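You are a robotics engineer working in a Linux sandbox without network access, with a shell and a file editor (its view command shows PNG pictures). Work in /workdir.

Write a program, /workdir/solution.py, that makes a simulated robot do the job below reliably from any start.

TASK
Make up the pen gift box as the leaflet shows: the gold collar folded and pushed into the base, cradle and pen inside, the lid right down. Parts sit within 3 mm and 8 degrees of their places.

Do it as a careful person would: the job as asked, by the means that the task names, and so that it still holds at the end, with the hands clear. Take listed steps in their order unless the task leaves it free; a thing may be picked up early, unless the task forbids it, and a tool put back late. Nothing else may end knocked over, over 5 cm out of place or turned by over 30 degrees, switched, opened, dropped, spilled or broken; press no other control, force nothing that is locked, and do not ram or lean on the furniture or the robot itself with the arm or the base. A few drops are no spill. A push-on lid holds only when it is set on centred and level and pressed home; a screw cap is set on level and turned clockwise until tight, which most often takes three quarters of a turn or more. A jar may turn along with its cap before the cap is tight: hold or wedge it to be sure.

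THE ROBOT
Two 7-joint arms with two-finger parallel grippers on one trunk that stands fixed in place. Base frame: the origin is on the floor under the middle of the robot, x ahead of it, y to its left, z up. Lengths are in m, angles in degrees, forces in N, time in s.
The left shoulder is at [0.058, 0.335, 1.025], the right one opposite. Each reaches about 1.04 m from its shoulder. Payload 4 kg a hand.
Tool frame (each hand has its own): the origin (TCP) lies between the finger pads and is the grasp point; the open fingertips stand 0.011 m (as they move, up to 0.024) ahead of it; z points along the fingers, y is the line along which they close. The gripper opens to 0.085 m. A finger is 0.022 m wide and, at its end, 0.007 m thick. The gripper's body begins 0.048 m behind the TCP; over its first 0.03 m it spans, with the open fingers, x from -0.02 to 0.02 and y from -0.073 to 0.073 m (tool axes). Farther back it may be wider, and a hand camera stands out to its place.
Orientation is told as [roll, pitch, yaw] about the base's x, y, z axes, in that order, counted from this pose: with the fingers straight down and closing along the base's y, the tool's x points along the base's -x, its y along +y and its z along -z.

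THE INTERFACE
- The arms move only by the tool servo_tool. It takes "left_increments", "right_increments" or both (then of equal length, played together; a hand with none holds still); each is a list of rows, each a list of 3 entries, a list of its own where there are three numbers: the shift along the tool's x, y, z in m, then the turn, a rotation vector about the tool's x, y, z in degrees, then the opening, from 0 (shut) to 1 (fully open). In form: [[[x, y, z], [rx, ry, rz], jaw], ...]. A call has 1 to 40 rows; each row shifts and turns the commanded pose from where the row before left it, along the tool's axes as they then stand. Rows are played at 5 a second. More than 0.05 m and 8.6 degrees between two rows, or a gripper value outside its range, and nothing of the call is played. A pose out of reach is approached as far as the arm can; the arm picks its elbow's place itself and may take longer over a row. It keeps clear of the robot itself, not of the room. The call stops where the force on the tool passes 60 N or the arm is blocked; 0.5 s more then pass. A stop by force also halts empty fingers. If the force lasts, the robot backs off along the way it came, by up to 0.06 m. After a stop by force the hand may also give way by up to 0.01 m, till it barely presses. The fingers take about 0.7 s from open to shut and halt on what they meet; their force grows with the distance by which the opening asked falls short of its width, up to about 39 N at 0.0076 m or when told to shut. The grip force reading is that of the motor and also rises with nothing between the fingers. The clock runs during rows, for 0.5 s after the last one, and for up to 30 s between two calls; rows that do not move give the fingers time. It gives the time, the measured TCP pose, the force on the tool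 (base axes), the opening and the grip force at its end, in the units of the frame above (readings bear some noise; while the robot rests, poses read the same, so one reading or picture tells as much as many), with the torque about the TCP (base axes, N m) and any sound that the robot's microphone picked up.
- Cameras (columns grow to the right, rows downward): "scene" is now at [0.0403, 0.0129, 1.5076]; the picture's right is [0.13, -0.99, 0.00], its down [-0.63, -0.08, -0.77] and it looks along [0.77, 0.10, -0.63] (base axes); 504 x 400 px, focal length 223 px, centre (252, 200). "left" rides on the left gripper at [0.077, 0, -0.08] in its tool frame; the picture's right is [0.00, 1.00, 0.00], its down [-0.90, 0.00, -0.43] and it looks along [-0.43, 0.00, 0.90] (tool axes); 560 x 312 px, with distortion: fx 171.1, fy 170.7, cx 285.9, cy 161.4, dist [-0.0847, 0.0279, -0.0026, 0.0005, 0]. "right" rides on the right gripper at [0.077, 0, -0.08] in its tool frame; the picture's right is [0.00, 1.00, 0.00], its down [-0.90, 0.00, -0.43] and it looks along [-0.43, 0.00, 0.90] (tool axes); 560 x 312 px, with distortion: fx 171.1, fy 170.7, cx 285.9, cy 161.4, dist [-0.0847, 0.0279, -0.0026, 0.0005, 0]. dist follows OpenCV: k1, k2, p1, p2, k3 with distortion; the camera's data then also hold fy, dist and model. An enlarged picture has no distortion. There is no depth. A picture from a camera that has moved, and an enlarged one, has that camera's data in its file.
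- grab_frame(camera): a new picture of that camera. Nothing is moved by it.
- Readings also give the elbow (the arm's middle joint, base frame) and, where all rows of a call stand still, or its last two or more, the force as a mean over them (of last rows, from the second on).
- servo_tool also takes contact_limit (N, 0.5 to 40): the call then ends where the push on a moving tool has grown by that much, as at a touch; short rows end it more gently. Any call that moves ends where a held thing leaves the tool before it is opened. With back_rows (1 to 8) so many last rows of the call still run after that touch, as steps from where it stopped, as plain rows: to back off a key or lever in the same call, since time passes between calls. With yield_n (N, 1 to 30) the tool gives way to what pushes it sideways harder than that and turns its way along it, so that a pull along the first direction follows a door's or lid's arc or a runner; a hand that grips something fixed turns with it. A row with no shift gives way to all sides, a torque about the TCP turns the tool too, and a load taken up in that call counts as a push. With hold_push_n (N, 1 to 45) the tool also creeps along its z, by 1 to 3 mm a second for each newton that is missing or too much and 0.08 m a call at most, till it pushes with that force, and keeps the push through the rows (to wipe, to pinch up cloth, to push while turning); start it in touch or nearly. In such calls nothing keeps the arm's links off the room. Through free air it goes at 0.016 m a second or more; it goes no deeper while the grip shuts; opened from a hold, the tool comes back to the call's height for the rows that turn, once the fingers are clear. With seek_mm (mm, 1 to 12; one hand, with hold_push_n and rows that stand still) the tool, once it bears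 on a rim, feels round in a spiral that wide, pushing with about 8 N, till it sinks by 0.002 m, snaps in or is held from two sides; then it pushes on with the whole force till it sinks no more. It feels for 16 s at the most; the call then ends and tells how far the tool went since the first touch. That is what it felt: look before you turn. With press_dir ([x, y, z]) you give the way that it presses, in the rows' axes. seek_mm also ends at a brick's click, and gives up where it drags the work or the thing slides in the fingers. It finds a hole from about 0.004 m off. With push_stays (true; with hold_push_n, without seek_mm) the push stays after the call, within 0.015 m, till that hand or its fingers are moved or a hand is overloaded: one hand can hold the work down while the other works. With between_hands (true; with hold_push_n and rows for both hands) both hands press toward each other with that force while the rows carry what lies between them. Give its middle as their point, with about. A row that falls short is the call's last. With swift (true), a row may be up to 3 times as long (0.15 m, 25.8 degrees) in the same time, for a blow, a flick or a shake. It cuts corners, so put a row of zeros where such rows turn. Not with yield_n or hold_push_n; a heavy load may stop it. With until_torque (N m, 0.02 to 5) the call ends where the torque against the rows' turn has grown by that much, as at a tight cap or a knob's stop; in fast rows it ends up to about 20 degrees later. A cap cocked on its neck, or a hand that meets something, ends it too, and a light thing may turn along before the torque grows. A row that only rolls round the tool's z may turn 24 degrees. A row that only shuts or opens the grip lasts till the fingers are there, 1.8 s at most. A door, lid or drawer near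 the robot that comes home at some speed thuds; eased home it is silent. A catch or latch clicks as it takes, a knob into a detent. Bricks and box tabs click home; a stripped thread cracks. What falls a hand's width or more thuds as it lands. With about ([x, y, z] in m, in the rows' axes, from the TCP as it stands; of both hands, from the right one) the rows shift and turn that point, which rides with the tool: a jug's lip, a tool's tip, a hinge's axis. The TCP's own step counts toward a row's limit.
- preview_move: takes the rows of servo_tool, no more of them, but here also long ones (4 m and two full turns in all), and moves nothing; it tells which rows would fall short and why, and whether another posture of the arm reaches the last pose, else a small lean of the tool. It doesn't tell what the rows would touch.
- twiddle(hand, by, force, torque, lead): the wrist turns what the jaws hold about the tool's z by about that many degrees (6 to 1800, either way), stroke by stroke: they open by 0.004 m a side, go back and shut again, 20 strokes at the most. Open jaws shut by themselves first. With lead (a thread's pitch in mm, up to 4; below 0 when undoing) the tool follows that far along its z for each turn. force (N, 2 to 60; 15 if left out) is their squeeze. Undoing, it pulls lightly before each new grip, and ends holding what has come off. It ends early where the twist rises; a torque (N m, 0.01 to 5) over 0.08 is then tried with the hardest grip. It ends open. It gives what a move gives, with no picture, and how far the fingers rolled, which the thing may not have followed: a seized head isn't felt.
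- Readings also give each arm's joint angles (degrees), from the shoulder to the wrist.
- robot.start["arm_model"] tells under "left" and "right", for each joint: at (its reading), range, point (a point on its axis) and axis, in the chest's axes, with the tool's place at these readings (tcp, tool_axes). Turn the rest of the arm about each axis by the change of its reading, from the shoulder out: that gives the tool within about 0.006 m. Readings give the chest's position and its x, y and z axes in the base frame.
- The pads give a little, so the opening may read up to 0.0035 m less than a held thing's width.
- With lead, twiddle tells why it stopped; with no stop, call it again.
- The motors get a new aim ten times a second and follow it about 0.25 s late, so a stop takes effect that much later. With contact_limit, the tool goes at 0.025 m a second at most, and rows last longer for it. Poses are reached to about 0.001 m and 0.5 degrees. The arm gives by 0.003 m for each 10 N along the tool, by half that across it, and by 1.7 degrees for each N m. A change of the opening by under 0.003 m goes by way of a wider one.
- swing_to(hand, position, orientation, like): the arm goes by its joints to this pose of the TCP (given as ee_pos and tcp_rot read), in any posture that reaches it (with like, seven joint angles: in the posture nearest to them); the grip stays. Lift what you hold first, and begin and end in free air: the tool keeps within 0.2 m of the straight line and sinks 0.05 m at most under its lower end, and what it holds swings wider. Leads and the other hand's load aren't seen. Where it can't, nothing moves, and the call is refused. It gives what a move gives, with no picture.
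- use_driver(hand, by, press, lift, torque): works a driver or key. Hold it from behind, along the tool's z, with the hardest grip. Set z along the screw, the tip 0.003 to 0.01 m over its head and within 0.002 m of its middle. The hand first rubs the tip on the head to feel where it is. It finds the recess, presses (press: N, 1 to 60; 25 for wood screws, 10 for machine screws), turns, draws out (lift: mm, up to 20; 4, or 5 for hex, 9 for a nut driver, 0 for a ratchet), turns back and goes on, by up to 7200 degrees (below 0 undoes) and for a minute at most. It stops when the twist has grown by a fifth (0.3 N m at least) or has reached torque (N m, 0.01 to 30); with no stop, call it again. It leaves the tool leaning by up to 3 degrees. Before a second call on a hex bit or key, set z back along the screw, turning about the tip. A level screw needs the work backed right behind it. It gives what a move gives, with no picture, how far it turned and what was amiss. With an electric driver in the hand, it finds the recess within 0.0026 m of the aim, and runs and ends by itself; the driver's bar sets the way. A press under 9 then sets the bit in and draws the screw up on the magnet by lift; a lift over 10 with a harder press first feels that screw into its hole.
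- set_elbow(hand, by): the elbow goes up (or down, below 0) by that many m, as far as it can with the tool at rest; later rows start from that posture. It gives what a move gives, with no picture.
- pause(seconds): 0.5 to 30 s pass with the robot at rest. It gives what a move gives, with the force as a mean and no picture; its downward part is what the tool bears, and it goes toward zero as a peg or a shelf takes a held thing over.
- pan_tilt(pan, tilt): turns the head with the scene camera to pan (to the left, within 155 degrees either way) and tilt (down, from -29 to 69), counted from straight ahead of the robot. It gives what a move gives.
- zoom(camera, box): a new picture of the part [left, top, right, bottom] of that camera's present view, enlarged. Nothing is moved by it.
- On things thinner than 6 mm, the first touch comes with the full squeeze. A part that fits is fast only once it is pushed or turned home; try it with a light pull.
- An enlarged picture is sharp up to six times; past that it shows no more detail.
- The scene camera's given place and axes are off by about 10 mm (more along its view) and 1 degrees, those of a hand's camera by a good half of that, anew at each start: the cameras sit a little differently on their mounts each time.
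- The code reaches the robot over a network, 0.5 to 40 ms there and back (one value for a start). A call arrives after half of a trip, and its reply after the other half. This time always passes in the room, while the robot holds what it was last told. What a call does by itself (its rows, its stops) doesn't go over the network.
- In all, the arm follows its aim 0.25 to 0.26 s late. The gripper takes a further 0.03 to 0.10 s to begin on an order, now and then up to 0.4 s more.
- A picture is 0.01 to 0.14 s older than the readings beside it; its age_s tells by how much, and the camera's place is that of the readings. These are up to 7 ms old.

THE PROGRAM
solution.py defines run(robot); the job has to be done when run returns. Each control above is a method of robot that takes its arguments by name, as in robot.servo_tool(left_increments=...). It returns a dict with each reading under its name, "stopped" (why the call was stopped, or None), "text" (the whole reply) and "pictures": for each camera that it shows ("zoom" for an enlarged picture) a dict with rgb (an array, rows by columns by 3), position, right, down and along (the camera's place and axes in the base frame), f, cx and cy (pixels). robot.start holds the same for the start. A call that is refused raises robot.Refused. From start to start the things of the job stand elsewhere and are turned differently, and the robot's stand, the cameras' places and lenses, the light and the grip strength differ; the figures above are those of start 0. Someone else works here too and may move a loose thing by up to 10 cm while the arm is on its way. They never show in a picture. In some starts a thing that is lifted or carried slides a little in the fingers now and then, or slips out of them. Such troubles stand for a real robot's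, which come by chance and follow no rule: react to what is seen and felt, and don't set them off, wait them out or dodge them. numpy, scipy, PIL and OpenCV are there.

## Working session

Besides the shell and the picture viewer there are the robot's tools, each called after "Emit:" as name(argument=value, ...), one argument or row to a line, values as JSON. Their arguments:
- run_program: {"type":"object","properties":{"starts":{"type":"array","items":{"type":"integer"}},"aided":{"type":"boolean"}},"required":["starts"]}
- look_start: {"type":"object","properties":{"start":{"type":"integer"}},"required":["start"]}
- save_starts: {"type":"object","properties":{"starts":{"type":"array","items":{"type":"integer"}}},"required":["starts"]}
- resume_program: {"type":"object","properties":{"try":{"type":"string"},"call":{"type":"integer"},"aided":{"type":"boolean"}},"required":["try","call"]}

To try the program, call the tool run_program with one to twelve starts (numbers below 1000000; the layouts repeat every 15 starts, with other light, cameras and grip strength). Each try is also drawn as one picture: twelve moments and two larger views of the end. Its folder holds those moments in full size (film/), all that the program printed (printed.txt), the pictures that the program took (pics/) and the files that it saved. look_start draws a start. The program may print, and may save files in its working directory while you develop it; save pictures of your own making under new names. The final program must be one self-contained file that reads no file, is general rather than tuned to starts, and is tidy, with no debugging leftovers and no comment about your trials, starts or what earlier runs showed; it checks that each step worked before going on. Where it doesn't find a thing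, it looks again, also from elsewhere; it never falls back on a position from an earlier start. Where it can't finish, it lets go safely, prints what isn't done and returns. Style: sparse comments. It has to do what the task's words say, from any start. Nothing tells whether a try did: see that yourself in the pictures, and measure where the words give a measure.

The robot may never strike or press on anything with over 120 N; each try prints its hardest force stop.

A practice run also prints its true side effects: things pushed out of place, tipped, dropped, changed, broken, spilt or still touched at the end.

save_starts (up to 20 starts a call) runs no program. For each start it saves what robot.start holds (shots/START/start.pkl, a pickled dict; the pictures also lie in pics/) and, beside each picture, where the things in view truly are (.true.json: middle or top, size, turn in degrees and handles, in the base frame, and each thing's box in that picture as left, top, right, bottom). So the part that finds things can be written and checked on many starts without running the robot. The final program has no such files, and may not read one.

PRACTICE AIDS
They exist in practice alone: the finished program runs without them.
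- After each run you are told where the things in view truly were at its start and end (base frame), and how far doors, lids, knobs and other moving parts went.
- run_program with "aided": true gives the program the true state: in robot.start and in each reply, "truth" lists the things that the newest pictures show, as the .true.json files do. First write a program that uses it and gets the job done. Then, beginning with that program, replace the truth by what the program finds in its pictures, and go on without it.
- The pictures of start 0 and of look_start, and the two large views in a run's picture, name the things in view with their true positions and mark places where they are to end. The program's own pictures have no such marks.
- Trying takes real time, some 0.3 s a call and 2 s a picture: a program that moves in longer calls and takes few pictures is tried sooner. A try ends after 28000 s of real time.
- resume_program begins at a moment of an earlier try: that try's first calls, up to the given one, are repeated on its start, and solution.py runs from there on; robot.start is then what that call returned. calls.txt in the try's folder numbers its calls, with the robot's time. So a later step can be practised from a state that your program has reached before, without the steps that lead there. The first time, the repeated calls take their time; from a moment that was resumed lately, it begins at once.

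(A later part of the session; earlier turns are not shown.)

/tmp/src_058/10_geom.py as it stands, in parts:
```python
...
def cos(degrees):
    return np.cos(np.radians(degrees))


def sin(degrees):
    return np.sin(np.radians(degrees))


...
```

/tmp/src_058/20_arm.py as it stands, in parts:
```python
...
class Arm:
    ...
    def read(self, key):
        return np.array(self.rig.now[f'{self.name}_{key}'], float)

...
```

Emit:
run_program(
  starts=[120,121,122,123,124,125,126,127,128,129,130,131],
  aided=false,
)

```text
start 120: the program ran to its end; ended at 472 s after 350 calls; force stops 0; side effects: none; picture: runs/059_start120/film.png
truly, at the start (base frame, m): pen box base middle [0.802, 0.118, 0.752], turned 177.0 degrees; gold card collar middle [0.627, 0.102, 0.753], turned -102.0 degrees; velvet pen cradle middle [0.744, 0.383, 0.751], turned 143.0 degrees; lacquer pen middle [0.565, -0.086, 0.746], turned 129.0 degrees; pen box lid middle [0.849, -0.25, 0.75], turned 36.0 degrees; gold card collar right wall middle [0.605, 0.006, 0.753], turned to -0.0 degrees (shut 90.0, open 0.0); pen rest middle [0.65, -0.2, 0.745], turned -90.0 degrees; gold card collar left wall middle [0.648, 0.198, 0.753], turned to -0.0 degrees (shut 90.0, open 0.0); gold card collar front wall middle [0.586, 0.111, 0.753], turned to -0.0 degrees (shut 90.0, open 0.0); gold card collar back wall middle [0.668, 0.093, 0.753], turned to -0.0 degrees (shut 90.0, open 0.0)
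truly, at the end (base frame, m): pen box base middle [0.563, -0.255, 0.752], turned 91.0 degrees; gold card collar middle [0.563, -0.255, 0.744], turned -89.0 degrees; velvet pen cradle middle [0.563, -0.255, 0.755], turned 90.0 degrees; lacquer pen middle [0.563, -0.256, 0.767], turned -90.0 degrees; pen box lid middle [0.563, -0.256, 0.774], turned 91.0 degrees; gold card collar right wall middle [0.564, -0.338, 0.76], turned to 88.7 degrees (shut 90.0, open 0.0); gold card collar front wall middle [0.538, -0.256, 0.76], turned to 88.5 degrees (shut 90.0, open 0.0); gold card collar back wall middle [0.589, -0.255, 0.76], turned to 89.5 degrees (shut 90.0, open 0.0); gold card collar left wall middle [0.562, -0.173, 0.76], turned to 89.5 degrees (shut 90.0, open 0.0); pen rest middle [0.65, -0.2, 0.745], turned -90.0 degrees
truly, parts that move: gold card collar right wall turns from 90 (shut) to 0 (open) degrees: -0 at the start, -3.7 to 97 on the way, 88.7 at the end; gold card collar left wall turns from 90 (shut) to 0 (open) degrees: -0 at the start, -5 to 89.8 on the way, 89.5 at the end; gold card collar front wall turns from 90 (shut) to 0 (open) degrees: -0 at the start, -0 to 89.7 on the way, 88.5 at the end; gold card collar back wall turns from 90 (shut) to 0 (open) degrees: -0 at the start, -0.5 to 90.5 on the way, 89.5 at the end
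The gift box is made up.

start 121: the program ran to its end; ended at 504 s after 380 calls; force stops 0; side effects: none; picture: runs/059_start121/film.png
truly, at the start (base frame, m): pen box base middle [0.817, 0.106, 0.752], turned 122.0 degrees; gold card collar middle [0.658, 0.161, 0.753], turned -80.0 degrees; velvet pen cradle middle [0.77, 0.315, 0.751], turned -175.0 degrees; lacquer pen middle [0.764, -0.236, 0.746], turned -12.0 degrees; pen box lid middle [0.715, -0.032, 0.75], turned 177.0 degrees; gold card collar front wall middle [0.617, 0.153, 0.753], turned to -0.0 degrees (shut 90.0, open 0.0); gold card collar left wall middle [0.641, 0.258, 0.753], turned to -0.0 degrees (shut 90.0, open 0.0); gold card collar back wall middle [0.699, 0.168, 0.753], turned to -0.0 degrees (shut 90.0, open 0.0); gold card collar right wall middle [0.675, 0.063, 0.753], turned to -0.0 degrees (shut 90.0, open 0.0); pen rest middle [0.65, -0.2, 0.745], turned -90.0 degrees
truly, at the end (base frame, m): pen box base middle [0.583, -0.09, 0.752], turned 90.0 degrees; gold card collar middle [0.583, -0.09, 0.744], turned -90.0 degrees; velvet pen cradle middle [0.583, -0.09, 0.755], turned 90.0 degrees; lacquer pen middle [0.583, -0.09, 0.767], turned 90.0 degrees; pen box lid middle [0.583, -0.089, 0.774], turned 90.0 degrees; gold card collar right wall middle [0.583, -0.172, 0.76], turned to 92.0 degrees (shut 90.0, open 0.0); pen rest middle [0.65, -0.2, 0.745], turned -90.0 degrees
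truly, parts that move: gold card collar front wall turns from 90 (shut) to 0 (open) degrees: -0 at the start, -0 to 89.7 on the way, 89.6 at the end; gold card collar left wall turns from 90 (shut) to 0 (open) degrees: -0 at the start, -3.6 to 100.3 on the way, 87 at the end; gold card collar back wall turns from 90 (shut) to 0 (open) degrees: -0 at the start, -0 to 89.4 on the way, 88.4 at the end; gold card collar right wall turns from 90 (shut) to 0 (open) degrees: -0 at the start, -4.2 to 92.2 on the way, 92 at the end
pen: the fingers missed the pen
The gift box is made up.

start 122: the program ran to its end; ended at 510 s after 393 calls; force stops 0; side effects: none; picture: runs/059_start122/film.png
truly, at the start (base frame, m): pen box base middle [0.856, 0.149, 0.752], turned 171.0 degrees; gold card collar middle [0.664, 0.111, 0.753], turned -88.0 degrees; velvet pen cradle middle [0.761, 0.315, 0.751], turned -126.0 degrees; lacquer pen middle [0.657, -0.12, 0.746], turned -118.0 degrees; pen box lid middle [0.848, -0.008, 0.75], turned 45.0 degrees; gold card collar right wall middle [0.668, 0.012, 0.753], turned to -0.0 degrees (shut 90.0, open 0.0); gold card collar left wall middle [0.661, 0.209, 0.753], turned to -0.0 degrees (shut 90.0, open 0.0); pen rest middle [0.7, -0.15, 0.745], turned -90.0 degrees; gold card collar front wall middle [0.622, 0.109, 0.753], turned to -0.0 degrees (shut 90.0, open 0.0); gold card collar back wall middle [0.706, 0.112, 0.753], turned to -0.0 degrees (shut 90.0, open 0.0)
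truly, at the end (base frame, m): pen box base middle [0.627, -0.045, 0.752], turned 76.0 degrees; gold card collar middle [0.627, -0.044, 0.744], turned -104.0 degrees; velvet pen cradle middle [0.627, -0.043, 0.755], turned 76.0 degrees; lacquer pen middle [0.627, -0.044, 0.767], turned -104.0 degrees; pen box lid middle [0.627, -0.044, 0.774], turned 76.0 degrees
truly, parts that move: gold card collar right wall turns from 90 (shut) to 0 (open) degrees: -0 at the start, -4.2 to 90.2 on the way, 88.8 at the end; gold card collar left wall turns from 90 (shut) to 0 (open) degrees: -0 at the start, -3.7 to 95.9 on the way, 89.4 at the end; gold card collar front wall turns from 90 (shut) to 0 (open) degrees: -0 at the start, -0 to 89.9 on the way, 88.6 at the end; gold card collar back wall turns from 90 (shut) to 0 (open) degrees: -0 at the start, -0 to 89.7 on the way, 89.4 at the end
The gift box is made up.

start 123: the program ran to its end; ended at 497 s after 371 calls; force stops 0; side effects: none; picture: runs/059_start123/film.png
truly, at the start (base frame, m): pen box base middle [0.832, 0.013, 0.752], turned 120.0 degrees; gold card collar middle [0.684, -0.04, 0.753], turned -106.0 degrees; velvet pen cradle middle [0.768, 0.297, 0.751], turned 122.0 degrees; lacquer pen middle [0.568, -0.2, 0.751], turned -85.0 degrees; pen box lid middle [0.787, -0.297, 0.75], turned 130.0 degrees; gold card collar left wall middle [0.711, 0.055, 0.753], turned to -0.0 degrees (shut 90.0, open 0.0); gold card collar front wall middle [0.644, -0.028, 0.753], turned to -0.0 degrees (shut 90.0, open 0.0); pen rest middle [0.568, -0.2, 0.745], turned -85.0 degrees; gold card collar back wall middle [0.724, -0.052, 0.753], turned to -0.0 degrees (shut 90.0,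 open 0.0); gold card collar right wall middle [0.656, -0.135, 0.753], turned to -0.0 degrees (shut 90.0, open 0.0)
truly, at the end (base frame, m): pen box base middle [0.588, 0.063, 0.752], turned 75.0 degrees; gold card collar middle [0.588, 0.063, 0.744], turned -105.0 degrees; velvet pen cradle middle [0.589, 0.062, 0.755], turned 75.0 degrees; lacquer pen middle [0.588, 0.061, 0.767], turned 75.0 degrees; pen box lid middle [0.588, 0.062, 0.774], turned -105.0 degrees; pen rest middle [0.571, -0.2, 0.745], turned -85.0 degrees
truly, parts that move: gold card collar left wall turns from 90 (shut) to 0 (open) degrees: -0 at the start, -4.6 to 90.1 on the way, 89.9 at the end; gold card collar front wall turns from 90 (shut) to 0 (open) degrees: -0 at the start, -0 to 90.1 on the way, 89.3 at the end; gold card collar back wall turns from 90 (shut) to 0 (open) degrees: -0 at the start, -0.8 to 89 on the way, 88.6 at the end; gold card collar right wall turns from 90 (shut) to 0 (open) degrees: -0 at the start, -3.7 to 96.4 on the way, 88.3 at the end
The gift box is made up.

start 124: the program ran to its end; ended at 460 s after 359 calls; force stops 0; side effects: none; picture: runs/059_start124/film.png
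truly, at the start (base frame, m): pen box base middle [0.816, 0.15, 0.752], turned -13.0 degrees; gold card collar middle [0.65, 0.148, 0.753], turned -86.0 degrees; velvet pen cradle middle [0.737, 0.35, 0.751], turned -135.0 degrees; lacquer pen middle [0.628, -0.245, 0.746], turned -38.0 degrees; pen box lid middle [0.781, -0.044, 0.75], turned 50.0 degrees; pen rest middle [0.63, -0.132, 0.745], turned -104.0 degrees; gold card collar left wall middle [0.642, 0.246, 0.753], turned to -0.0 degrees (shut 90.0, open 0.0); gold card collar front wall middle [0.608, 0.144, 0.753], turned to -0.0 degrees (shut 90.0, open 0.0); gold card collar back wall middle [0.691, 0.151, 0.753], turned to -0.0 degrees (shut 90.0, open 0.0); gold card collar right wall middle [0.657, 0.049, 0.753], turned to -0.0 degrees (shut 90.0, open 0.0)
truly, at the end (base frame, m): pen box base middle [0.575, -0.046, 0.752], turned -104.0 degrees; gold card collar middle [0.575, -0.046, 0.744], turned -104.0 degrees; velvet pen cradle middle [0.575, -0.045, 0.755], turned 76.0 degrees; lacquer pen middle [0.575, -0.044, 0.767], turned 76.0 degrees; pen box lid middle [0.575, -0.046, 0.774], turned 76.0 degrees
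truly, parts that move: gold card collar left wall turns from 90 (shut) to 0 (open) degrees: -0 at the start, -4.4 to 96.2 on the way, 88.9 at the end; gold card collar front wall turns from 90 (shut) to 0 (open) degrees: -0 at the start, -0 to 90.3 on the way, 88.9 at the end; gold card collar back wall turns from 90 (shut) to 0 (open) degrees: -0 at the start, -0 to 89.6 on the way, 89.1 at the end; gold card collar right wall turns from 90 (shut) to 0 (open) degrees: -0 at the start, -4.7 to 89.9 on the way, 89.3 at the end
The gift box is made up.

start 125: the program ran to its end; ended at 513 s after 394 calls; force stops 0; side effects: none; picture: runs/059_start125/film.png
truly, at the start (base frame, m): pen box base middle [0.812, 0.073, 0.752], turned -173.0 degrees; gold card collar middle [0.641, 0.072, 0.753], turned -89.0 degrees; velvet pen cradle middle [0.723, 0.323, 0.751], turned -127.0 degrees; lacquer pen middle [0.542, -0.189, 0.746], turned 88.0 degrees; pen box lid middle [0.835, -0.244, 0.75], turned 94.0 degrees; pen rest middle [0.618, -0.127, 0.745], turned -78.0 degrees; gold card collar right wall middle [0.642, -0.026, 0.753], turned to -0.0 degrees (shut 90.0, open 0.0); gold card collar left wall middle [0.64, 0.171, 0.753], turned to -0.0 degrees (shut 90.0, open 0.0); gold card collar front wall middle [0.599, 0.072, 0.753], turned to -0.0 degrees (shut 90.0, open 0.0); gold card collar back wall middle [0.683, 0.073, 0.753], turned to -0.0 degrees (shut 90.0, open 0.0)
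truly, at the end (base frame, m): pen box base middle [0.585, 0.27, 0.752], turned 75.0 degrees; gold card collar middle [0.585, 0.27, 0.744], turned -105.0 degrees; velvet pen cradle middle [0.585, 0.27, 0.755], turned 75.0 degrees; lacquer pen middle [0.585, 0.27, 0.767], turned 75.0 degrees; pen box lid middle [0.585, 0.269, 0.774], turned 75.0 degrees; gold card collar left wall middle [0.606, 0.349, 0.76], turned to 93.2 degrees (shut 90.0, open 0.0); gold card collar front wall middle [0.56, 0.277, 0.76], turned to 89.3 degrees (shut 90.0, open 0.0); gold card collar back wall middle [0.61, 0.264, 0.76], turned to 88.6 degrees (shut 90.0, open 0.0); gold card collar right wall middle [0.563, 0.19, 0.76], turned to 86.5 degrees (shut 90.0, open 0.0)
truly, parts that move: gold card collar right wall turns from 90 (shut) to 0 (open) degrees: -0 at the start, -4.2 to 96.9 on the way, 86.5 at the end; gold card collar left wall turns from 90 (shut) to 0 (open) degrees: -0 at the start, -4.7 to 94.3 on the way, 93.2 at the end; gold card collar front wall turns from 90 (shut) to 0 (open) degrees: -0 at the start, -0 to 89.7 on the way, 89.3 at the end; gold card collar back wall turns from 90 (shut) to 0 (open) degrees: -0 at the start, -0.2 to 89 on the way, 88.6 at the end
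The gift box is made up.

start 126: the program ran to its end; ended at 475 s after 361 calls; force stops 0; side effects: none; picture: runs/059_start126/film.png
truly, at the start (base frame, m): pen box base middle [0.826, 0.268, 0.752], turned -91.0 degrees; gold card collar middle [0.607, 0.186, 0.753], turned -80.0 degrees; velvet pen cradle middle [0.702, 0.377, 0.751], turned -85.0 degrees; lacquer pen middle [0.584, -0.06, 0.746], turned -105.0 degrees; pen box lid middle [0.726, 0.076, 0.75], turned -84.0 degrees; gold card collar left wall middle [0.59, 0.284, 0.753], turned to -0.0 degrees (shut 90.0, open 0.0); pen rest middle [0.65, -0.1, 0.745], turned -90.0 degrees; gold card collar right wall middle [0.623, 0.089, 0.753], turned to -0.0 degrees (shut 90.0, open 0.0); gold card collar front wall middle [0.565, 0.179, 0.753], turned to -0.0 degrees (shut 90.0, open 0.0); gold card collar back wall middle [0.648, 0.194, 0.753], turned to -0.0 degrees (shut 90.0, open 0.0)
truly, at the end (base frame, m): pen box base middle [0.582, -0.239, 0.752], turned -90.0 degrees; gold card collar middle [0.582, -0.239, 0.744], turned -90.0 degrees; velvet pen cradle middle [0.583, -0.239, 0.755], turned -90.0 degrees; lacquer pen middle [0.583, -0.239, 0.767], turned -90.0 degrees; pen box lid middle [0.583, -0.238, 0.774], turned -90.0 degrees; gold card collar right wall middle [0.582, -0.321, 0.76], turned to 93.1 degrees (shut 90.0, open 0.0); gold card collar front wall middle [0.557, -0.24, 0.76], turned to 89.7 degrees (shut 90.0, open 0.0); gold card collar back wall middle [0.608, -0.239, 0.76], turned to 88.2 degrees (shut 90.0, open 0.0); wooden block middle [0.607, 0.186, 0.746], turned -80.0 degrees; gold card collar left wall middle [0.582, -0.156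, 0.76], turned to 86.6 degrees (shut 90.0, open 0.0)
truly, parts that move: gold card collar left wall turns from 90 (shut) to 0 (open) degrees: -0 at the start, -4.6 to 97 on the way, 86.6 at the end; gold card collar right wall turns from 90 (shut) to 0 (open) degrees: -0 at the start, -4.8 to 94.5 on the way, 93.1 at the end; gold card collar front wall turns from 90 (shut) to 0 (open) degrees: -0 at the start, -0 to 90.5 on the way, 89.7 at the end; gold card collar back wall turns from 90 (shut) to 0 (open) degrees: -0 at the start, -0 to 88.5 on the way, 88.2 at the end
The gift box is made up.

start 127: the program ran to its end; ended at 497 s after 394 calls; force stops 0; side effects: none; picture: runs/059_start127/film.png
truly, at the start (base frame, m): pen box base middle [0.783, 0.039, 0.752], turned -86.0 degrees; gold card collar middle [0.637, -0.064, 0.753], turned -80.0 degrees; velvet pen cradle middle [0.756, 0.229, 0.751], turned -119.0 degrees; lacquer pen middle [0.594, -0.321, 0.749], turned -17.0 degrees; pen box lid middle [0.843, -0.19, 0.75], turned -99.0 degrees; gold card collar right wall middle [0.655, -0.161, 0.753], turned to -0.0 degrees (shut 90.0, open 0.0); gold card collar front wall middle [0.596, -0.071, 0.753], turned to -0.0 degrees (shut 90.0, open 0.0); pen rest middle [0.634, -0.32, 0.745], turned -82.0 degrees; gold card collar back wall middle [0.679, -0.056, 0.753], turned to -0.0 degrees (shut 90.0, open 0.0); gold card collar left wall middle [0.62, 0.033, 0.753], turned to -0.0 degrees (shut 90.0, open 0.0)
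truly, at the end (base frame, m): pen box base middle [0.584, 0.167, 0.752], turned -90.0 degrees; gold card collar middle [0.584, 0.167, 0.744], turned -90.0 degrees; velvet pen cradle middle [0.584, 0.167, 0.755], turned 90.0 degrees; lacquer pen middle [0.584, 0.168, 0.767], turned 90.0 degrees; pen box lid middle [0.584, 0.166, 0.774], turned -90.0 degrees; pen rest middle [0.634, -0.32, 0.745], turned -82.0 degrees; gold card collar left wall middle [0.584, 0.249, 0.76], turned to 90.0 degrees (shut 90.0, open 0.0); gold card collar front wall middle [0.558, 0.167, 0.76], turned to 89.0 degrees (shut 90.0, open 0.0); gold card collar back wall middle [0.609, 0.167, 0.76], turned to 88.9 degrees (shut 90.0, open 0.0)
truly, parts that move: gold card collar right wall turns from 90 (shut) to 0 (open) degrees: -0 at the start, -4.7 to 89.8 on the way, 88.2 at the end; gold card collar front wall turns from 90 (shut) to 0 (open) degrees: -0 at the start, -0 to 89.9 on the way, 89 at the end; gold card collar back wall turns from 90 (shut) to 0 (open) degrees: -0 at the start, -0 to 89.2 on the way, 88.9 at the end; gold card collar left wall turns from 90 (shut) to 0 (open) degrees: -0 at the start, -4.4 to 96.2 on the way, 90 at the end
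The gift box is made up.

start 128: the program ran to its end; ended at 515 s after 395 calls; force stops 0; side effects: none; picture: runs/059_start128/film.png
truly, at the start (base frame, m): pen box base middle [0.752, -0.098, 0.752], turned -95.0 degrees; gold card collar middle [0.636, -0.107, 0.753], turned -99.0 degrees; velvet pen cradle middle [0.67, 0.209, 0.751], turned -86.0 degrees; lacquer pen middle [0.71, -0.32, 0.746], turned 76.0 degrees; pen box lid middle [0.821, -0.39, 0.75], turned 94.0 degrees; pen rest middle [0.65, -0.3, 0.745], turned -90.0 degrees; gold card collar right wall middle [0.621, -0.205, 0.753], turned to -0.0 degrees (shut 90.0, open 0.0); gold card collar front wall middle [0.595, -0.101, 0.753], turned to -0.0 degrees (shut 90.0, open 0.0); gold card collar back wall middle [0.677, -0.113, 0.753], turned to -0.0 degrees (shut 90.0, open 0.0); gold card collar left wall middle [0.651, -0.009, 0.753], turned to -0.0 degrees (shut 90.0, open 0.0)
truly, at the end (base frame, m): pen box base middle [0.582, 0.106, 0.752], turned -90.0 degrees; gold card collar middle [0.582, 0.105, 0.744], turned -90.0 degrees; velvet pen cradle middle [0.581, 0.104, 0.755], turned -90.0 degrees; lacquer pen middle [0.581, 0.105, 0.767], turned 90.0 degrees; pen box lid middle [0.582, 0.106, 0.774], turned -90.0 degrees; pen rest middle [0.65, -0.3, 0.745], turned -90.0 degrees; gold card collar left wall middle [0.583, 0.188, 0.76], turned to 86.7 degrees (shut 90.0, open 0.0)
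truly, parts that move: gold card collar right wall turns from 90 (shut) to 0 (open) degrees: -0 at the start, -4.7 to 92.3 on the way, 92.2 at the end; gold card collar front wall turns from 90 (shut) to 0 (open) degrees: -0 at the start, -1.4 to 89.5 on the way, 88.4 at the end; gold card collar back wall turns from 90 (shut) to 0 (open) degrees: -0 at the start, -1.3 to 89.8 on the way, 89.6 at the end; gold card collar left wall turns from 90 (shut) to 0 (open) degrees: -0 at the start, -5.8 to 99.6 on the way, 86.7 at the end
cradle: something beside the cradle is under the fingers
The gift box is made up.

start 129: the program ran to its end; ended at 483 s after 368 calls; force stops 0; side effects: none; picture: runs/059_start129/film.png
truly, at the start (base frame, m): pen box base middle [0.82, -0.001, 0.752], turned 59.0 degrees; gold card collar middle [0.665, 0.096, 0.753], turned -103.0 degrees; velvet pen cradle middle [0.786, 0.313, 0.751], turned 30.0 degrees; lacquer pen middle [0.609, -0.125, 0.75], turned -170.0 degrees; pen box lid middle [0.781, -0.239, 0.75], turned 72.0 degrees; gold card collar front wall middle [0.624, 0.106, 0.753], turned to -0.0 degrees (shut 90.0, open 0.0); gold card collar left wall middle [0.688, 0.192, 0.753], turned to -0.0 degrees (shut 90.0, open 0.0); gold card collar right wall middle [0.642, 0.0, 0.753], turned to -0.0 degrees (shut 90.0, open 0.0); gold card collar back wall middle [0.706, 0.086, 0.753], turned to -0.0 degrees (shut 90.0, open 0.0); pen rest middle [0.635, -0.108, 0.745], turned -91.0 degrees
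truly, at the end (base frame, m): pen box base middle [0.608, 0.255, 0.752], turned 60.0 degrees; gold card collar middle [0.608, 0.256, 0.744], turned -120.0 degrees; velvet pen cradle middle [0.609, 0.256, 0.755], turned -120.0 degrees; lacquer pen middle [0.61, 0.256, 0.767], turned 60.0 degrees; pen box lid middle [0.608, 0.255, 0.774], turned 60.0 degrees; gold card collar left wall middle [0.65, 0.327, 0.76], turned to 90.4 degrees (shut 90.0, open 0.0); gold card collar front wall middle [0.586, 0.269, 0.76], turned to 89.9 degrees (shut 90.0, open 0.0); gold card collar back wall middle [0.63, 0.243, 0.76], turned to 88.0 degrees (shut 90.0, open 0.0); gold card collar right wall middle [0.566, 0.184, 0.76], turned to 87.8 degrees (shut 90.0, open 0.0)
truly, parts that move: gold card collar front wall turns from 90 (shut) to 0 (open) degrees: -0 at the start, -0 to 90.1 on the way, 89.9 at the end; gold card collar left wall turns from 90 (shut) to 0 (open) degrees: -0 at the start, -4.8 to 91.4 on the way, 90.4 at the end; gold card collar right wall turns from 90 (shut) to 0 (open) degrees: -0 at the start, -3.6 to 96.5 on the way, 87.8 at the end; gold card collar back wall turns from 90 (shut) to 0 (open) degrees: -0 at the start, -0.4 to 88.8 on the way, 88 at the end
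The gift box is made up.

start 130: the program ran to its end; ended at 464 s after 348 calls; force stops 0; side effects: none; picture: runs/059_start130/film.png
truly, at the start (base frame, m): pen box base middle [0.839, 0.035, 0.752], turned 93.0 degrees; gold card collar middle [0.667, 0.004, 0.753], turned -80.0 degrees; velvet pen cradle middle [0.628, 0.212, 0.751], turned 38.0 degrees; lacquer pen middle [0.608, -0.293, 0.746], turned -47.0 degrees; pen box lid middle [0.788, -0.258, 0.75], turned 150.0 degrees; gold card collar left wall middle [0.65, 0.101, 0.753], turned to -0.0 degrees (shut 90.0, open 0.0); gold card collar front wall middle [0.626, -0.004, 0.753], turned to -0.0 degrees (shut 90.0, open 0.0); pen rest middle [0.65, -0.2, 0.745], turned -90.0 degrees; gold card collar back wall middle [0.708, 0.011, 0.753], turned to -0.0 degrees (shut 90.0, open 0.0); gold card collar right wall middle [0.685, -0.093, 0.753], turned to -0.0 degrees (shut 90.0, open 0.0)
truly, at the end (base frame, m): pen box base middle [0.576, -0.137, 0.752], turned 90.0 degrees; gold card collar middle [0.576, -0.137, 0.744], turned -90.0 degrees; velvet pen cradle middle [0.576, -0.138, 0.755], turned -90.0 degrees; lacquer pen middle [0.576, -0.138, 0.767], turned 90.0 degrees; pen box lid middle [0.576, -0.138, 0.774], turned -90.0 degrees; gold card collar right wall middle [0.576, -0.22, 0.76], turned to 87.6 degrees (shut 90.0, open 0.0); pen rest middle [0.65, -0.2, 0.745], turned -90.0 degrees; gold card collar front wall middle [0.551, -0.137, 0.76], turned to 89.6 degrees (shut 90.0, open 0.0)
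truly, parts that move: gold card collar left wall turns from 90 (shut) to 0 (open) degrees: -0 at the start, -3.8 to 97.3 on the way, 90.8 at the end; gold card collar front wall turns from 90 (shut) to 0 (open) degrees: -0 at the start, -0 to 90.2 on the way, 89.6 at the end; gold card collar back wall turns from 90 (shut) to 0 (open) degrees: -0 at the start, -0.1 to 88.6 on the way, 88.4 at the end; gold card collar right wall turns from 90 (shut) to 0 (open) degrees: -0 at the start, -4.4 to 88.5 on the way, 87.6 at the end
The gift box is made up.

start 131: the program ran to its end; ended at 476 s after 359 calls; force stops 0; side effects: none; picture: runs/059_start131/film.png
truly, at the start (base frame, m): pen box base middle [0.81, 0.165, 0.752], turned 12.0 degrees; gold card collar middle [0.626, 0.116, 0.753], turned -110.0 degrees; velvet pen cradle middle [0.741, 0.269, 0.751], turned -179.0 degrees; lacquer pen middle [0.623, -0.018, 0.746], turned 10.0 degrees; pen box lid middle [0.759, -0.014, 0.75], turned 76.0 degrees; pen rest middle [0.65, -0.15, 0.745], turned -90.0 degrees; gold card collar right wall middle [0.593, 0.023, 0.753], turned to -0.0 degrees (shut 90.0, open 0.0); gold card collar front wall middle [0.587, 0.13, 0.753], turned to -0.0 degrees (shut 90.0, open 0.0); gold card collar left wall middle [0.659, 0.209, 0.753], turned to -0.0 degrees (shut 90.0, open 0.0); gold card collar back wall middle [0.665, 0.102, 0.753], turned to -0.0 degrees (shut 90.0, open 0.0)
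truly, at the end (base frame, m): pen box base middle [0.593, -0.254, 0.752], turned -75.0 degrees; gold card collar middle [0.593, -0.253, 0.744], turned -75.0 degrees; velvet pen cradle middle [0.593, -0.254, 0.755], turned 105.0 degrees; lacquer pen middle [0.593, -0.253, 0.767], turned 105.0 degrees; pen box lid middle [0.593, -0.253, 0.774], turned 105.0 degrees; gold card collar right wall middle [0.614, -0.333, 0.76], turned to 89.2 degrees (shut 90.0, open 0.0); gold card collar front wall middle [0.569, -0.26, 0.76], turned to 88.8 degrees (shut 90.0, open 0.0); gold card collar back wall middle [0.618, -0.247, 0.76], turned to 89.1 degrees (shut 90.0, open 0.0); gold card collar left wall middle [0.572, -0.174, 0.76], turned to 88.9 degrees (shut 90.0, open 0.0)
truly, parts that move: gold card collar right wall turns from 90 (shut) to 0 (open) degrees: -0 at the start, -4 to 95.7 on the way, 89.2 at the end; gold card collar front wall turns from 90 (shut) to 0 (open) degrees: -0 at the start, -0 to 89.8 on the way, 88.8 at the end; gold card collar left wall turns from 90 (shut) to 0 (open) degrees: -0 at the start, -4.6 to 90.4 on the way, 88.9 at the end; gold card collar back wall turns from 90 (shut) to 0 (open) degrees: -0 at the start, -0.2 to 90.1 on the way, 89.1 at the end
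The gift box is made up.
```

View /workdir/runs/059_start129/film.png

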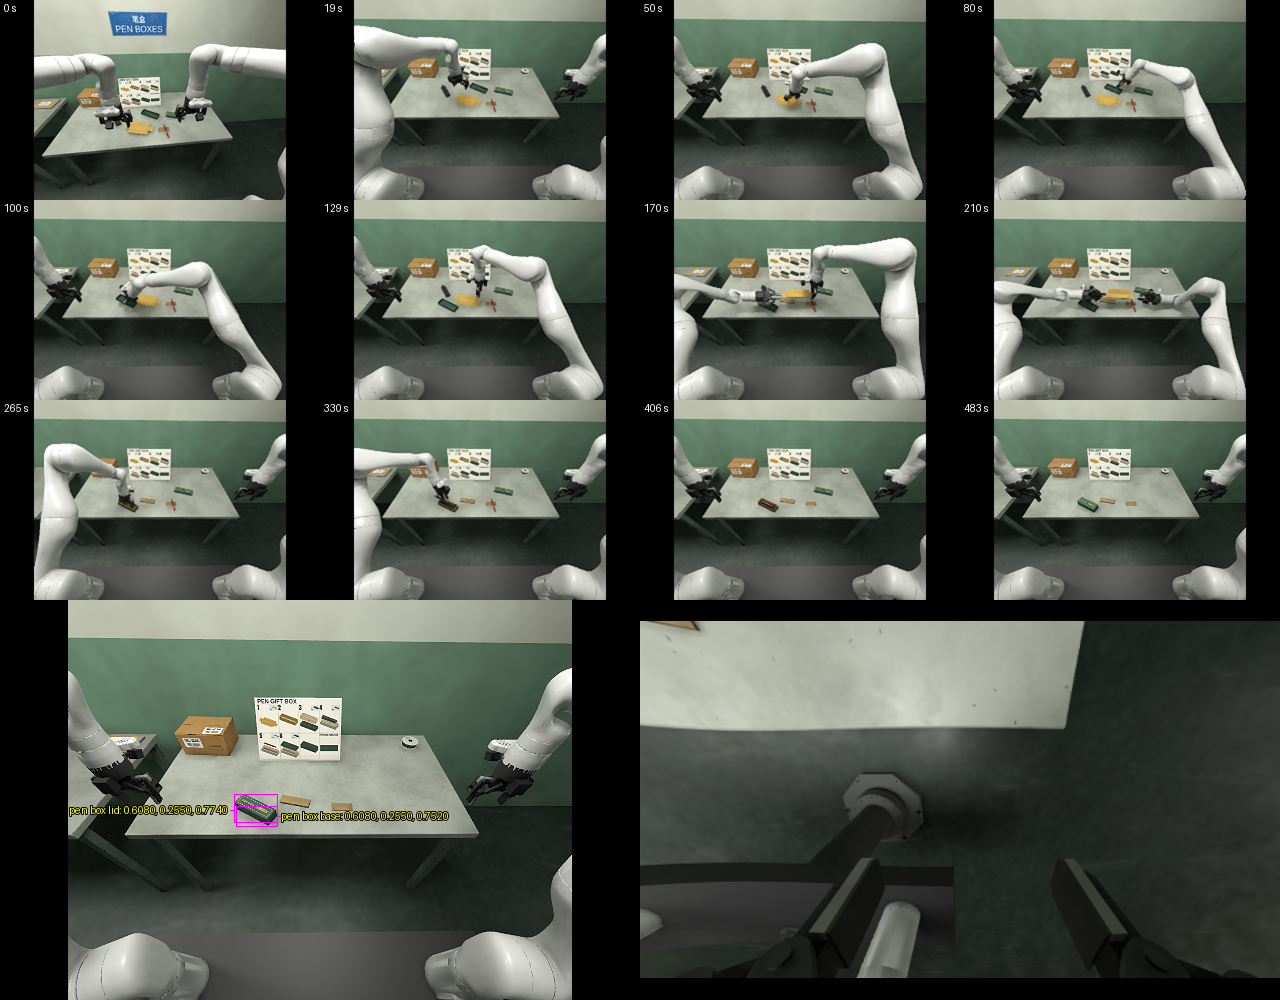

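```bash
cd /workdir; cp solution.py /tmp/solution_059.py; grep -h "DONE" runs/058_start100/log.txt; tail -5 runs/058_start100/log.txt; cat dev/src/90_debug.py; ls runs/059_start129
```

```text
[38 64s] DONE measuring the table base[0.839, 0.035, 0.752] y93.0 t0 collar[0.667, 0.004, 0.753] y-80.0 t0 cradle[0.628, 0.212, 0.751] y38.0 t0 pen[0.608, -0.293, 0.746] y-47.0 t0 lid[0.788, -0.258, 0.75] y150.0 t0
[192 281s] DONE collar base[0.563, -0.12, 0.752] y91.0 t0 collar[0.563, -0.121, 0.744] y-89.0 t0 cradle[0.628, 0.212, 0.751] y38.0 t0 pen[0.608, -0.293, 0.746] y-47.0 t0 lid[0.788, -0.258, 0.75] y150.0 t0
[241 340s] DONE cradle base[0.563, -0.122, 0.752] y91.0 t0 collar[0.563, -0.122, 0.744] y-89.0 t0 cradle[0.563, -0.122, 0.755] y-89.0 t0 pen[0.608, -0.293, 0.746] y-47.0 t0 lid[0.788, -0.258, 0.75] y150.0 t0
[291 400s] DONE pen base[0.563, -0.122, 0.752] y91.0 t0 collar[0.563, -0.122, 0.744] y-89.0 t0 cradle[0.564, -0.122, 0.755] y-89.0 t0 pen[0.564, -0.122, 0.767] y91.0 t11 lid[0.788, -0.258, 0.75] y150.0 t0
[441 536s] DONE lid base[0.562, -0.122, 0.752] y91.0 t0 collar[0.562, -0.122, 0.744] y-89.0 t0 cradle[0.563, -0.121, 0.755] y-89.0 t0 pen[0.563, -0.122, 0.767] y91.0 t11 lid[0.561, -0.122, 0.774] y-89.0 t0
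[433 525s] #73 closed  right [ 561.4 -122.   740.8] tilt [ 0. -0.] [ 0.   0.1 -0.8] m [0.99] err [-0.6 -0.   0.8] yaw 0.3
[436 528s] #74 closed  right [ 561.6 -122.1  740.8] tilt [ 0. -0.] [ 0.1  0.2 -0.8] m [0.99 1.  ] err [-0.4 -0.1  0.8] yaw 0.2
[441 536s] aim 0.9947 [ 0.01 -0.02 -0.38 -0.    0.01  0.01]
[441 536s] DONE lid base[0.562, -0.122, 0.752] y91.0 t0 collar[0.562, -0.122, 0.744] y-89.0 t0 cradle[0.563, -0.121, 0.755] y-89.0 t0 pen[0.563, -0.122, 0.767] y91.0 t11 lid[0.561, -0.122, 0.774] y-89.0 t0
[441 536s] end cpu 47.543


import pickle, traceback, os, time
np.set_printoptions(precision=2, suppress=True, linewidth=200)
class DBG:
    T = {}; n = 0; now = {}; calls = 0; rig = None; inhand = {}
    NAMES = {'base': 'pen box base', 'box': 'pen box base', 'closed': 'pen box base', 'collar': 'gold card collar', 'cradle': 'velvet pen cradle', 'pen': 'lacquer pen', 'lid': 'pen box lid', 'rest': 'pen rest'}
    @classmethod
    def begin(c, robot):
        c.T = {}; c.n = 0; c.calls = 0; c.inhand = {}; c.rig = None
        c.note(robot.start)
        plain = getattr(Rig, 'plain', Rig.call); Rig.plain = plain
        def call(rig, tool, **kw):
            r = plain(rig, tool, **kw); c.calls += 1; c.rig = rig
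            c.note(r)
            if 'left_joint angles' in r and tool != 'zoom':
                with open('joints.txt', 'a') as f: f.write('%d %s L %s %s R %s %s\n' % (c.calls, c.stack().ljust(40), np.round(r['left_joint angles']).astype(int), np.round(np.array(r['left_ee_pos'])*1e3), np.round(r['right_joint angles']).astype(int), np.round(np.array(r['right_ee_pos'])*1e3)))
            if r['stopped'] and 'as much as was asked' not in r['stopped']: c.say('STOP', r['stopped'][:150], c.stack())
            for k in r:
                if 'sound' in k or 'heard' in k or 'microph' in k or ('out of reach' in k and tool != 'set_elbow'): c.say('NOTE', k, str(r[k])[:150], c.stack())
            return r
        Rig.call = call
    @staticmethod
    def stack(): return '>'.join([f.name for f in traceback.extract_stack() if f.name not in ('call', 'play', 'run', 'work', '<module>', 'stack', 'note')][-4:])
    @classmethod
    def note(c, r):
        if 'clock' in r: c.now = r
        rig = c.rig
        held = {c.NAMES[a.load.name]: a for a in (rig.arms if rig else ()) if a.load}
        c.inhand = {k: v for k, v in c.inhand.items() if k in held and v[0] is held[k]}
        for o in r.get('truth') or []:
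            name, old = o['name'], c.T.get(o['name'])
            if name in held:
                a = held[name]; rel = (np.array(o['centre'])-a.pos) @ a.axes*1e3
                if name in c.inhand and np.abs(rel-c.inhand[name][1]).max() > 2.5 and 'crease' not in c.stack():
                    c.say('SLIDE', name, c.inhand[name][1].round(1), '->', rel.round(1), 'tilt', o.get('tilt'), 'z', o['centre'][2], 'w', a.width, c.stack())
                c.inhand[name] = a, rel
            elif old and rig and 'wall' not in name and not ('pen box base' in held and name != 'pen box lid' and np.linalg.norm(np.subtract(o['centre'], held['pen box base'].pos)) < 0.06):
                d = np.linalg.norm(np.subtract(o['centre'], old['centre']))
                near = min(np.linalg.norm(a.pos-old['centre']) for a in rig.arms)
                if d > 0.007 and 'press_collar' not in c.stack(): c.say('MOVED', name, old['centre'], old.get('yaw'), '->', o['centre'], o.get('yaw'), 'tilt', o.get('tilt'), 'hand %.2f' % near, c.stack())
            c.T[name] = o
    @classmethod
    def say(c, *a):
        with open('log.txt', 'a') as f: print('[%d %.0fs]' % (c.calls, c.now.get('clock', 0)), *[round(float(x), 4) if isinstance(x, float) else x for x in a], file=f)
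    @classmethod
    def where(c, *names):
        return ' '.join('%s%s y%s t%s' % (n, o['centre'], o.get('yaw'), o.get('tilt')) for n in names for o in [c.T.get(c.NAMES[n])] if o)
    @classmethod
    def off(c, name, goal):
        o, b = c.T.get(c.NAMES[name]), c.T.get(c.NAMES['cradle' if name == 'pen' else 'collar'])
        return o and b and '%s yaw %.0f tilt %s' % (((np.array(o['centre']) - b['centre']) @ goal.R * 1e3).round(1), wrap(o['yaw'] - b['yaw'], 180), o['tilt'])
    @classmethod
    def step(c, name): c.say('=====', name)
    @classmethod
    def trace(c):
        import sys
        c.say('SETBACK', sys.exc_info()[1], 'at', ' > '.join('%s:%d' % (f.name, f.lineno) for f in traceback.extract_tb(sys.exc_info()[2])))
    @classmethod
    def fit(c, tag, views, thing):
        key = thing.name; o = c.T.get(c.NAMES.get(key)); txt = ''
        scene = views[-1].camera.name == 'scene'
        if o:
            h = 0.00075 if key == 'collar' else o['size'][2]/2
            e = (thing.at([0, 0, h])-o['centre'])*1e3
            txt = 'err %s yaw %.1f' % (e.round(1), wrap(thing.yaw-o['yaw'], 180))
            if key == 'collar': txt += ' walls %s' % {k.split()[3][0]: round(v['now']) for k, v in c.T.items() if 'wall' in k}
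            if tag == 'held' and key != 'pen': txt += ' t%s' % o.get('tilt')
            if scene and np.hypot(*e[:2]) > 25 and thing.match < 0.4: return
        elif scene and thing.match < 0.3: return
        c.n += 1
        c.say('#%d' % c.n, key, tag, views[-1].camera.name, (thing.p*1e3).round(1), 'tilt', np.degrees(thing.R[2, :2]).round(1), np.r_[thing.form[:4]*(1e3 if key in ('closed', 'pen') else 1), thing.form[4:]*1e3].round(1) if len(thing.form) else '', 'm', np.array(thing.matches) if thing.match else 0, txt)
        pack = lambda t: (t.name, t.p, t.R, t.form)
        with open('fits.pkl', 'ab') as f: pickle.dump(dict(n=c.n, tag=tag, truth=dict(c.T), thing=pack(thing), guess=pack(thing.dbg[3]), play=thing.dbg[4], reach=thing.dbg[5],
            views=[dict(cam=(v.camera.name, v.camera.white, v.camera.offset.copy()), about=[tuple(s) for s in v.about], png=cv2.imencode('.png', v.rgb.astype(np.uint8))[1],
                        pic=dict(position=v.origin, right=v.axes[:, 0], down=v.axes[:, 1], along=v.axes[:, 2], f=v.f, cx=v.centre[0]+0.5, cy=v.centre[1]+0.5)) for v in views]), f)
    @classmethod
    def end(c):
        c.say('end', 'cpu', time.process_time())
calls.txt
film
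film.png
pics
printed.txt
solution.py
```

```bash
cd /workdir; cat > dev/offs.py <<'E'
import glob, re, numpy as np, sys
np.set_printoptions(precision=2, suppress=True)
rows=[]
for d in sorted(glob.glob('/workdir/runs/0[456]*')):
    if int(d.split('/')[-1][:3]) < int(sys.argv[1]): continue
    try: L=open(d+'/log.txt').read()
    except: continue
    m=[l for l in L.split('\n') if 'DONE lid' in l]
    if not m: continue
    P={k:(np.array(eval(v)),float(y)) for k,v,y in re.findall(r'(\w+)(\[[^\]]*\]) y(-?[\d.]+)', m[-1])}
    if len(P)<5 or abs(P['lid'][0][2]-0.774)>0.01: continue
    b,y=P['base']; c,s=np.cos(np.radians(y)),np.sin(np.radians(y)); R=np.array([[c,-s,0],[s,c,0],[0,0,1]])
    rows.append((d.split('/')[-1], np.array([(P[k][0]-b)@R*1e3 for k in ('collar','cradle','pen','lid')])-np.array([[0,0,-8],[0,0,3],[0,0,15],[0,0,22]])))
A=np.array([r[1] for r in rows]); print(len(A))
for i,k in enumerate(('collar','cradle','pen','lid')):
    d=np.linalg.norm(A[:,i],axis=1)
    print(k,'rms',np.sqrt((A[:,i]**2).mean(0)),'max',d.max(), 'n>2.1',(d>2.1).sum(), [(rows[j][0],A[j,i].round(1).tolist()) for j in np.argsort(-d)[:5]])
E
python3 dev/offs.py 46
```

```text
70
collar rms [0.72 0.47 0.  ] max 1.4142135623730965 n>2.1 0 [('047_start35', [1.2, 0.7, -0.0]), ('054_start63', [1.2, -0.7, -0.0]), ('054_start59', [1.0, -1.0, -0.0]), ('047_start39', [1.0, -1.0, -0.0]), ('055_start66', [1.2, 0.7, -0.0])]
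cradle rms [0.77 0.71 0.  ] max 2.2360679774997916 n>2.1 1 [('055_start69', [2.2, -0.5, 0.0]), ('054_start63', [1.2, -0.7, 0.0]), ('056_start80', [-1.2, 0.7, 0.0]), ('047_start39', [1.0, -1.0, 0.0]), ('055_start65', [0.7, 1.2, 0.0])]
pen rms [0.83 0.71 0.  ] max 2.2360679774997916 n>2.1 3 [('054_start63', [2.2, -0.4, 0.0]), ('055_start69', [2.2, -0.5, 0.0]), ('056_start75', [2.0, -1.0, 0.0]), ('056_start80', [-1.2, 0.7, 0.0]), ('055_start68', [1.0, -1.0, 0.0])]
lid rms [0.68 0.44 0.  ] max 3.162277660168356 n>2.1 1 [('056_start85', [-3.0, -1.0, 0.0]), ('058_start103', [-1.2, -0.7, 0.0]), ('047_start40', [1.0, -1.0, 0.0]), ('057_start89', [-1.0, -1.0, 0.0]), ('048_start53', [-1.0, 0.0, 0.0])]
```

```bash
cd /workdir; python3 dev/lidlog.py 056_start85 | cut -c1-250; tail -12 runs/056_start85/log.txt | cut -c1-330; cat runs/056_start85/printed.txt; for s in 121 128; do echo; cat runs/059_start$s/printed.txt; done; sed -n 1,30p runs/059_start121/calls.txt | cut -c1-200
```

```text
056_start85 
   POISED [ 1. -0. 47.]  ('lid', -3.5, 0, 0) 0.4:4N 7.4:4N 6.7:6N 5.6:6N PUSH 0.5 PRESS -1.5
[321 425s] ease [ 0.47 -0.24  7.4 ] [ 0.21 -0.16  0.01] [-1.2  0.7  4.1] [0.28 0.09 0.03]
[322 426s] ease [ 0.37 -0.04  6.7 ] [ 0.41 -0.16  0.01] [0.5 1.3 5.9] [ 0.38  0.07 -0.02]
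[323 427s] ease [ 0.27 -0.14  5.6 ] [ 0.61 -0.16 -0.09] [0.6 1.  6. ] [0.5  0.11 0.04]
[324 427s] ease [-0.63 -0.04  0.5 ] [-0.89 -0.06 -0.07] [0.3 0.  1.6] [0.   0.06 0.03]
[324 427s] lid push 0.0005 [0.3 0.  1.6] [0.   0.06 0.03]
[334 441s] lid press -0.0015 [-2.3 -1.5 13.7] [ 0.11  0.1  -0.03]
[335 442s] STOP stopped in row 3 (right hand): the held thing left the tool; the commanded pose is now the measured one lid_step>lid_step>rise>move
[339 446s] #55 closed  right [ 564.9 -140.7  740.8] tilt [ 0. -0.] [-0.3  0.  -0.7] m [0.98] err [ 0.9 -2.7  0.8] yaw 0.7
[342 449s] #56 closed  right [ 565.  -140.8  740.8] tilt [-0. -0.] [-0.3  0.  -0.6] m [0.98 1.  ] err [ 1.  -2.8  0.8] yaw 0.7
[347 456s] aim 0.9454 [ 0.02  0.   -0.07 -0.   -0.    0.  ]
[347 456s] DONE lid base[0.564, -0.138, 0.752] y90.0 t0 collar[0.564, -0.138, 0.744] y-90.0 t0 cradle[0.564, -0.139, 0.755] y-90.0 t0 pen[0.564, -0.139, 0.767] y90.0 t11 lid[0.565, -0.141, 0.774] y-90.0 t0
[347 456s] end cpu 32.9247
The gift box is made up.

pen: the fingers missed the pen
The gift box is made up.

cradle: something beside the cradle is under the fingers
The gift box is made up.
1 5.4 s servo_tool
2 10.7 s servo_tool
3 11.7 s pan_tilt
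4 11.8 s grab_frame
5 11.8 s zoom
6 16.4 s servo_tool
7 17.4 s pause
8 17.4 s zoom
9 20.3 s servo_tool
10 21.3 s pause
11 21.4 s zoom
12 24.2 s servo_tool
13 25.2 s pause
14 25.2 s zoom
15 27.9 s servo_tool
16 28.9 s pause
17 29.0 s zoom
18 31.4 s servo_tool
19 32.4 s pause
20 32.5 s zoom
21 35.8 s servo_tool
22 37.9 s swing_to
23 42.4 s servo_tool
24 43.4 s pause
25 43.4 s zoom
26 46.4 s servo_tool
27 47.4 s pause
28 47.4 s zoom
29 50.2 s servo_tool
30 51.2 s pause
```

```bash
cd /workdir; ls runs/059_start121/pics | grep png | tr '\n' ' '; echo; ls runs/059_start128/pics | grep png | tr '\n' ' '; echo; cat tile.py | head -20; cat runs/059_start121/pics/005_zoom.json | head -30; grep -n "" runs/059_start121/calls.txt | sed -n 235,300p | awk '{printf "%s %s %s | ", $1,$2,$4}'
```

```text
000_left.png 000_right.png 000_scene.png 006_scene.png 007_zoom.png 011_zoom.png 014_zoom.png 018_zoom.png 021_zoom.png 025_zoom.png 032_zoom.png 035_zoom.png 039_zoom.png 042_zoom.png 046_zoom.png 050_zoom.png 054_zoom.png 055_zoom.png 058_zoom.png 071_zoom.png 074_zoom.png 086_zoom.png 090_zoom.png 095_zoom.png 099_zoom.png 103_zoom.png 117_zoom.png 121_zoom.png 133_zoom.png 137_zoom.png 150_zoom.png 162_zoom.png 178_zoom.png 179_zoom.png 180_zoom.png 183_zoom.png 184_zoom.png 185_zoom.png 189_zoom.png 190_zoom.png 191_zoom.png 201_zoom.png 227_zoom.png 230_zoom.png 235_zoom.png 236_zoom.png 240_zoom.png 243_zoom.png 250_zoom.png 254_zoom.png 255_zoom.png 258_zoom.png 259_zoom.png 277_zoom.png 280_zoom.png 284_zoom.png 285_zoom.png 289_zoom.png 290_zoom.png 293_zoom.png 304_zoom.png 307_zoom.png 310_zoom.png 317_zoom.png 321_zoom.png 322_zoom.png 325_zoom.png 326_zoom.png 348_zoom.png 351_zoom.png 355_zoom.png 356_zoom.png 360_zoom.png 363_zoom.png 371_zoom.png 374_zoom.png 375_zoom.png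 378_zoom.png 379_zoom.png 387_zoom.png 415_zoom.png 418_zoom.png 423_zoom.png 
000_left.png 000_right.png 000_scene.png 007_scene.png 008_zoom.png 012_zoom.png 016_zoom.png 019_zoom.png 023_zoom.png 026_zoom.png 031_zoom.png 035_zoom.png 038_zoom.png 042_zoom.png 045_zoom.png 050_zoom.png 054_zoom.png 055_zoom.png 058_zoom.png 070_zoom.png 074_zoom.png 086_zoom.png 089_zoom.png 094_zoom.png 098_zoom.png 101_zoom.png 114_zoom.png 119_zoom.png 130_zoom.png 143_zoom.png 153_zoom.png 171_zoom.png 172_zoom.png 173_zoom.png 176_zoom.png 177_zoom.png 178_zoom.png 188_zoom.png 213_zoom.png 217_zoom.png 221_zoom.png 222_zoom.png 225_zoom.png 229_zoom.png 239_zoom.png 243_zoom.png 246_zoom.png 256_zoom.png 260_zoom.png 261_zoom.png 264_zoom.png 265_zoom.png 280_zoom.png 283_zoom.png 287_zoom.png 288_zoom.png 292_zoom.png 293_zoom.png 296_zoom.png 305_zoom.png 308_zoom.png 309_zoom.png 313_zoom.png 314_zoom.png 329_zoom.png 333_zoom.png 337_zoom.png 338_zoom.png 341_zoom.png 344_zoom.png 347_zoom.png 351_zoom.png 359_zoom.png 362_zoom.png 375_zoom.png 378_zoom.png 388_zoom.png 391_zoom.png 392_zoom.png 395_zoom.png 396_zoom.png 402_zoom.png 428_zoom.png 431_zoom.png 437_zoom.png 
import sys, cv2, numpy as np
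def tile(files, out, cols=2, scale=1.0, label=True):
    ims=[cv2.imread(f) if isinstance(f,str) else f for f in files]
    h=max(i.shape[0] for i in ims); w=max(i.shape[1] for i in ims)
    rows=(len(ims)+cols-1)//cols
    T=np.zeros((rows*h,cols*w,3),np.uint8)
    for k,i in enumerate(ims):
        i=i.copy()
        if label and isinstance(files[k],str): cv2.putText(i,'/'.join(files[k].split('/')[-3::2]),(3,12),0,0.4,(0,255,255),1)
        T[k//cols*h:k//cols*h+i.shape[0],k%cols*w:k%cols*w+i.shape[1]]=i
    if scale!=1: T=cv2.resize(T,None,fx=scale,fy=scale,interpolation=cv2.INTER_AREA if scale<1 else cv2.INTER_CUBIC)
    cv2.imwrite(out,T)
if __name__=='__main__':
    tile(sys.argv[4:],sys.argv[1],int(sys.argv[2]),float(sys.argv[3]))
235:235 328.9 servo_tool | 236:236 330.5 servo_tool | 237:237 331.3 servo_tool | 238:238 332.6 servo_tool | 239:239 334.7 servo_tool | 240:240 335.7 pause | 241:241 335.8 zoom | 242:242 338.1 servo_tool | 243:243 339.1 pause | 244:244 339.1 zoom | 245:245 341.1 servo_tool | 246:246 345.1 servo_tool | 247:247 346.1 pause | 248:248 346.1 zoom | 249:249 347.2 zoom | 250:250 352.0 servo_tool | 251:251 353.0 pause | 252:252 353.0 zoom | 253:253 353.1 zoom | 254:254 354.4 servo_tool | 255:255 355.4 pause | 256:256 355.4 zoom | 257:257 356.7 servo_tool | 258:258 357.6 servo_tool | 259:259 359.3 servo_tool | 260:260 360.9 servo_tool | 261:261 361.8 servo_tool | 262:262 363.3 servo_tool | 263:263 364.8 servo_tool | 264:264 368.2 servo_tool | 265:265 369.2 pause | 266:266 369.2 zoom | 267:267 374.7 servo_tool | 268:268 375.7 pause | 269:269 375.7 zoom | 270:270 377.2 servo_tool | 271:271 378.2 pause | 272:272 378.2 zoom | 273:273 379.5 servo_tool | 274:274 381.6 servo_tool | 275:275 383.4 servo_tool | 276:276 384.3 servo_tool | 277:277 385.4 servo_tool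 | 278:278 386.4 pause | 279:279 386.4 zoom | 280:280 389.1 servo_tool | 281:281 390.1 pause | 282:282 390.1 zoom | 283:283 390.7 zoom | 284:284 391.8 servo_tool | 285:285 392.9 pause | 286:286 392.9 zoom | 287:287 393.5 zoom | 288:288 394.4 servo_tool | 289:289 395.1 servo_tool | 290:290 395.8 servo_tool | 291:291 396.5 servo_tool | 292:292 397.3 servo_tool | 293:293 398.0 servo_tool | 294:294 398.7 servo_tool | 295:295 399.4 servo_tool | 296:296 400.6 servo_tool | 297:297 401.5 servo_tool | 298:298 402.4 servo_tool | 299:299 403.4 servo_tool | 300:300 404.3 servo_tool | cat: runs/059_start121/pics/005_zoom.json: No such file or directory
```

```bash
cd /workdir; a=runs/059_start121/pics; b=runs/059_start128/pics; python3 tile.py /tmp/t.png 4 0.6 $a/285_zoom.png $a/289_zoom.png $a/293_zoom.png $a/304_zoom.png $a/307_zoom.png $a/310_zoom.png $a/317_zoom.png $a/321_zoom.png $b/222_zoom.png $b/225_zoom.png $b/229_zoom.png $b/239_zoom.png $b/243_zoom.png $b/246_zoom.png $b/256_zoom.png $b/260_zoom.png
```

```text
(no output)
```

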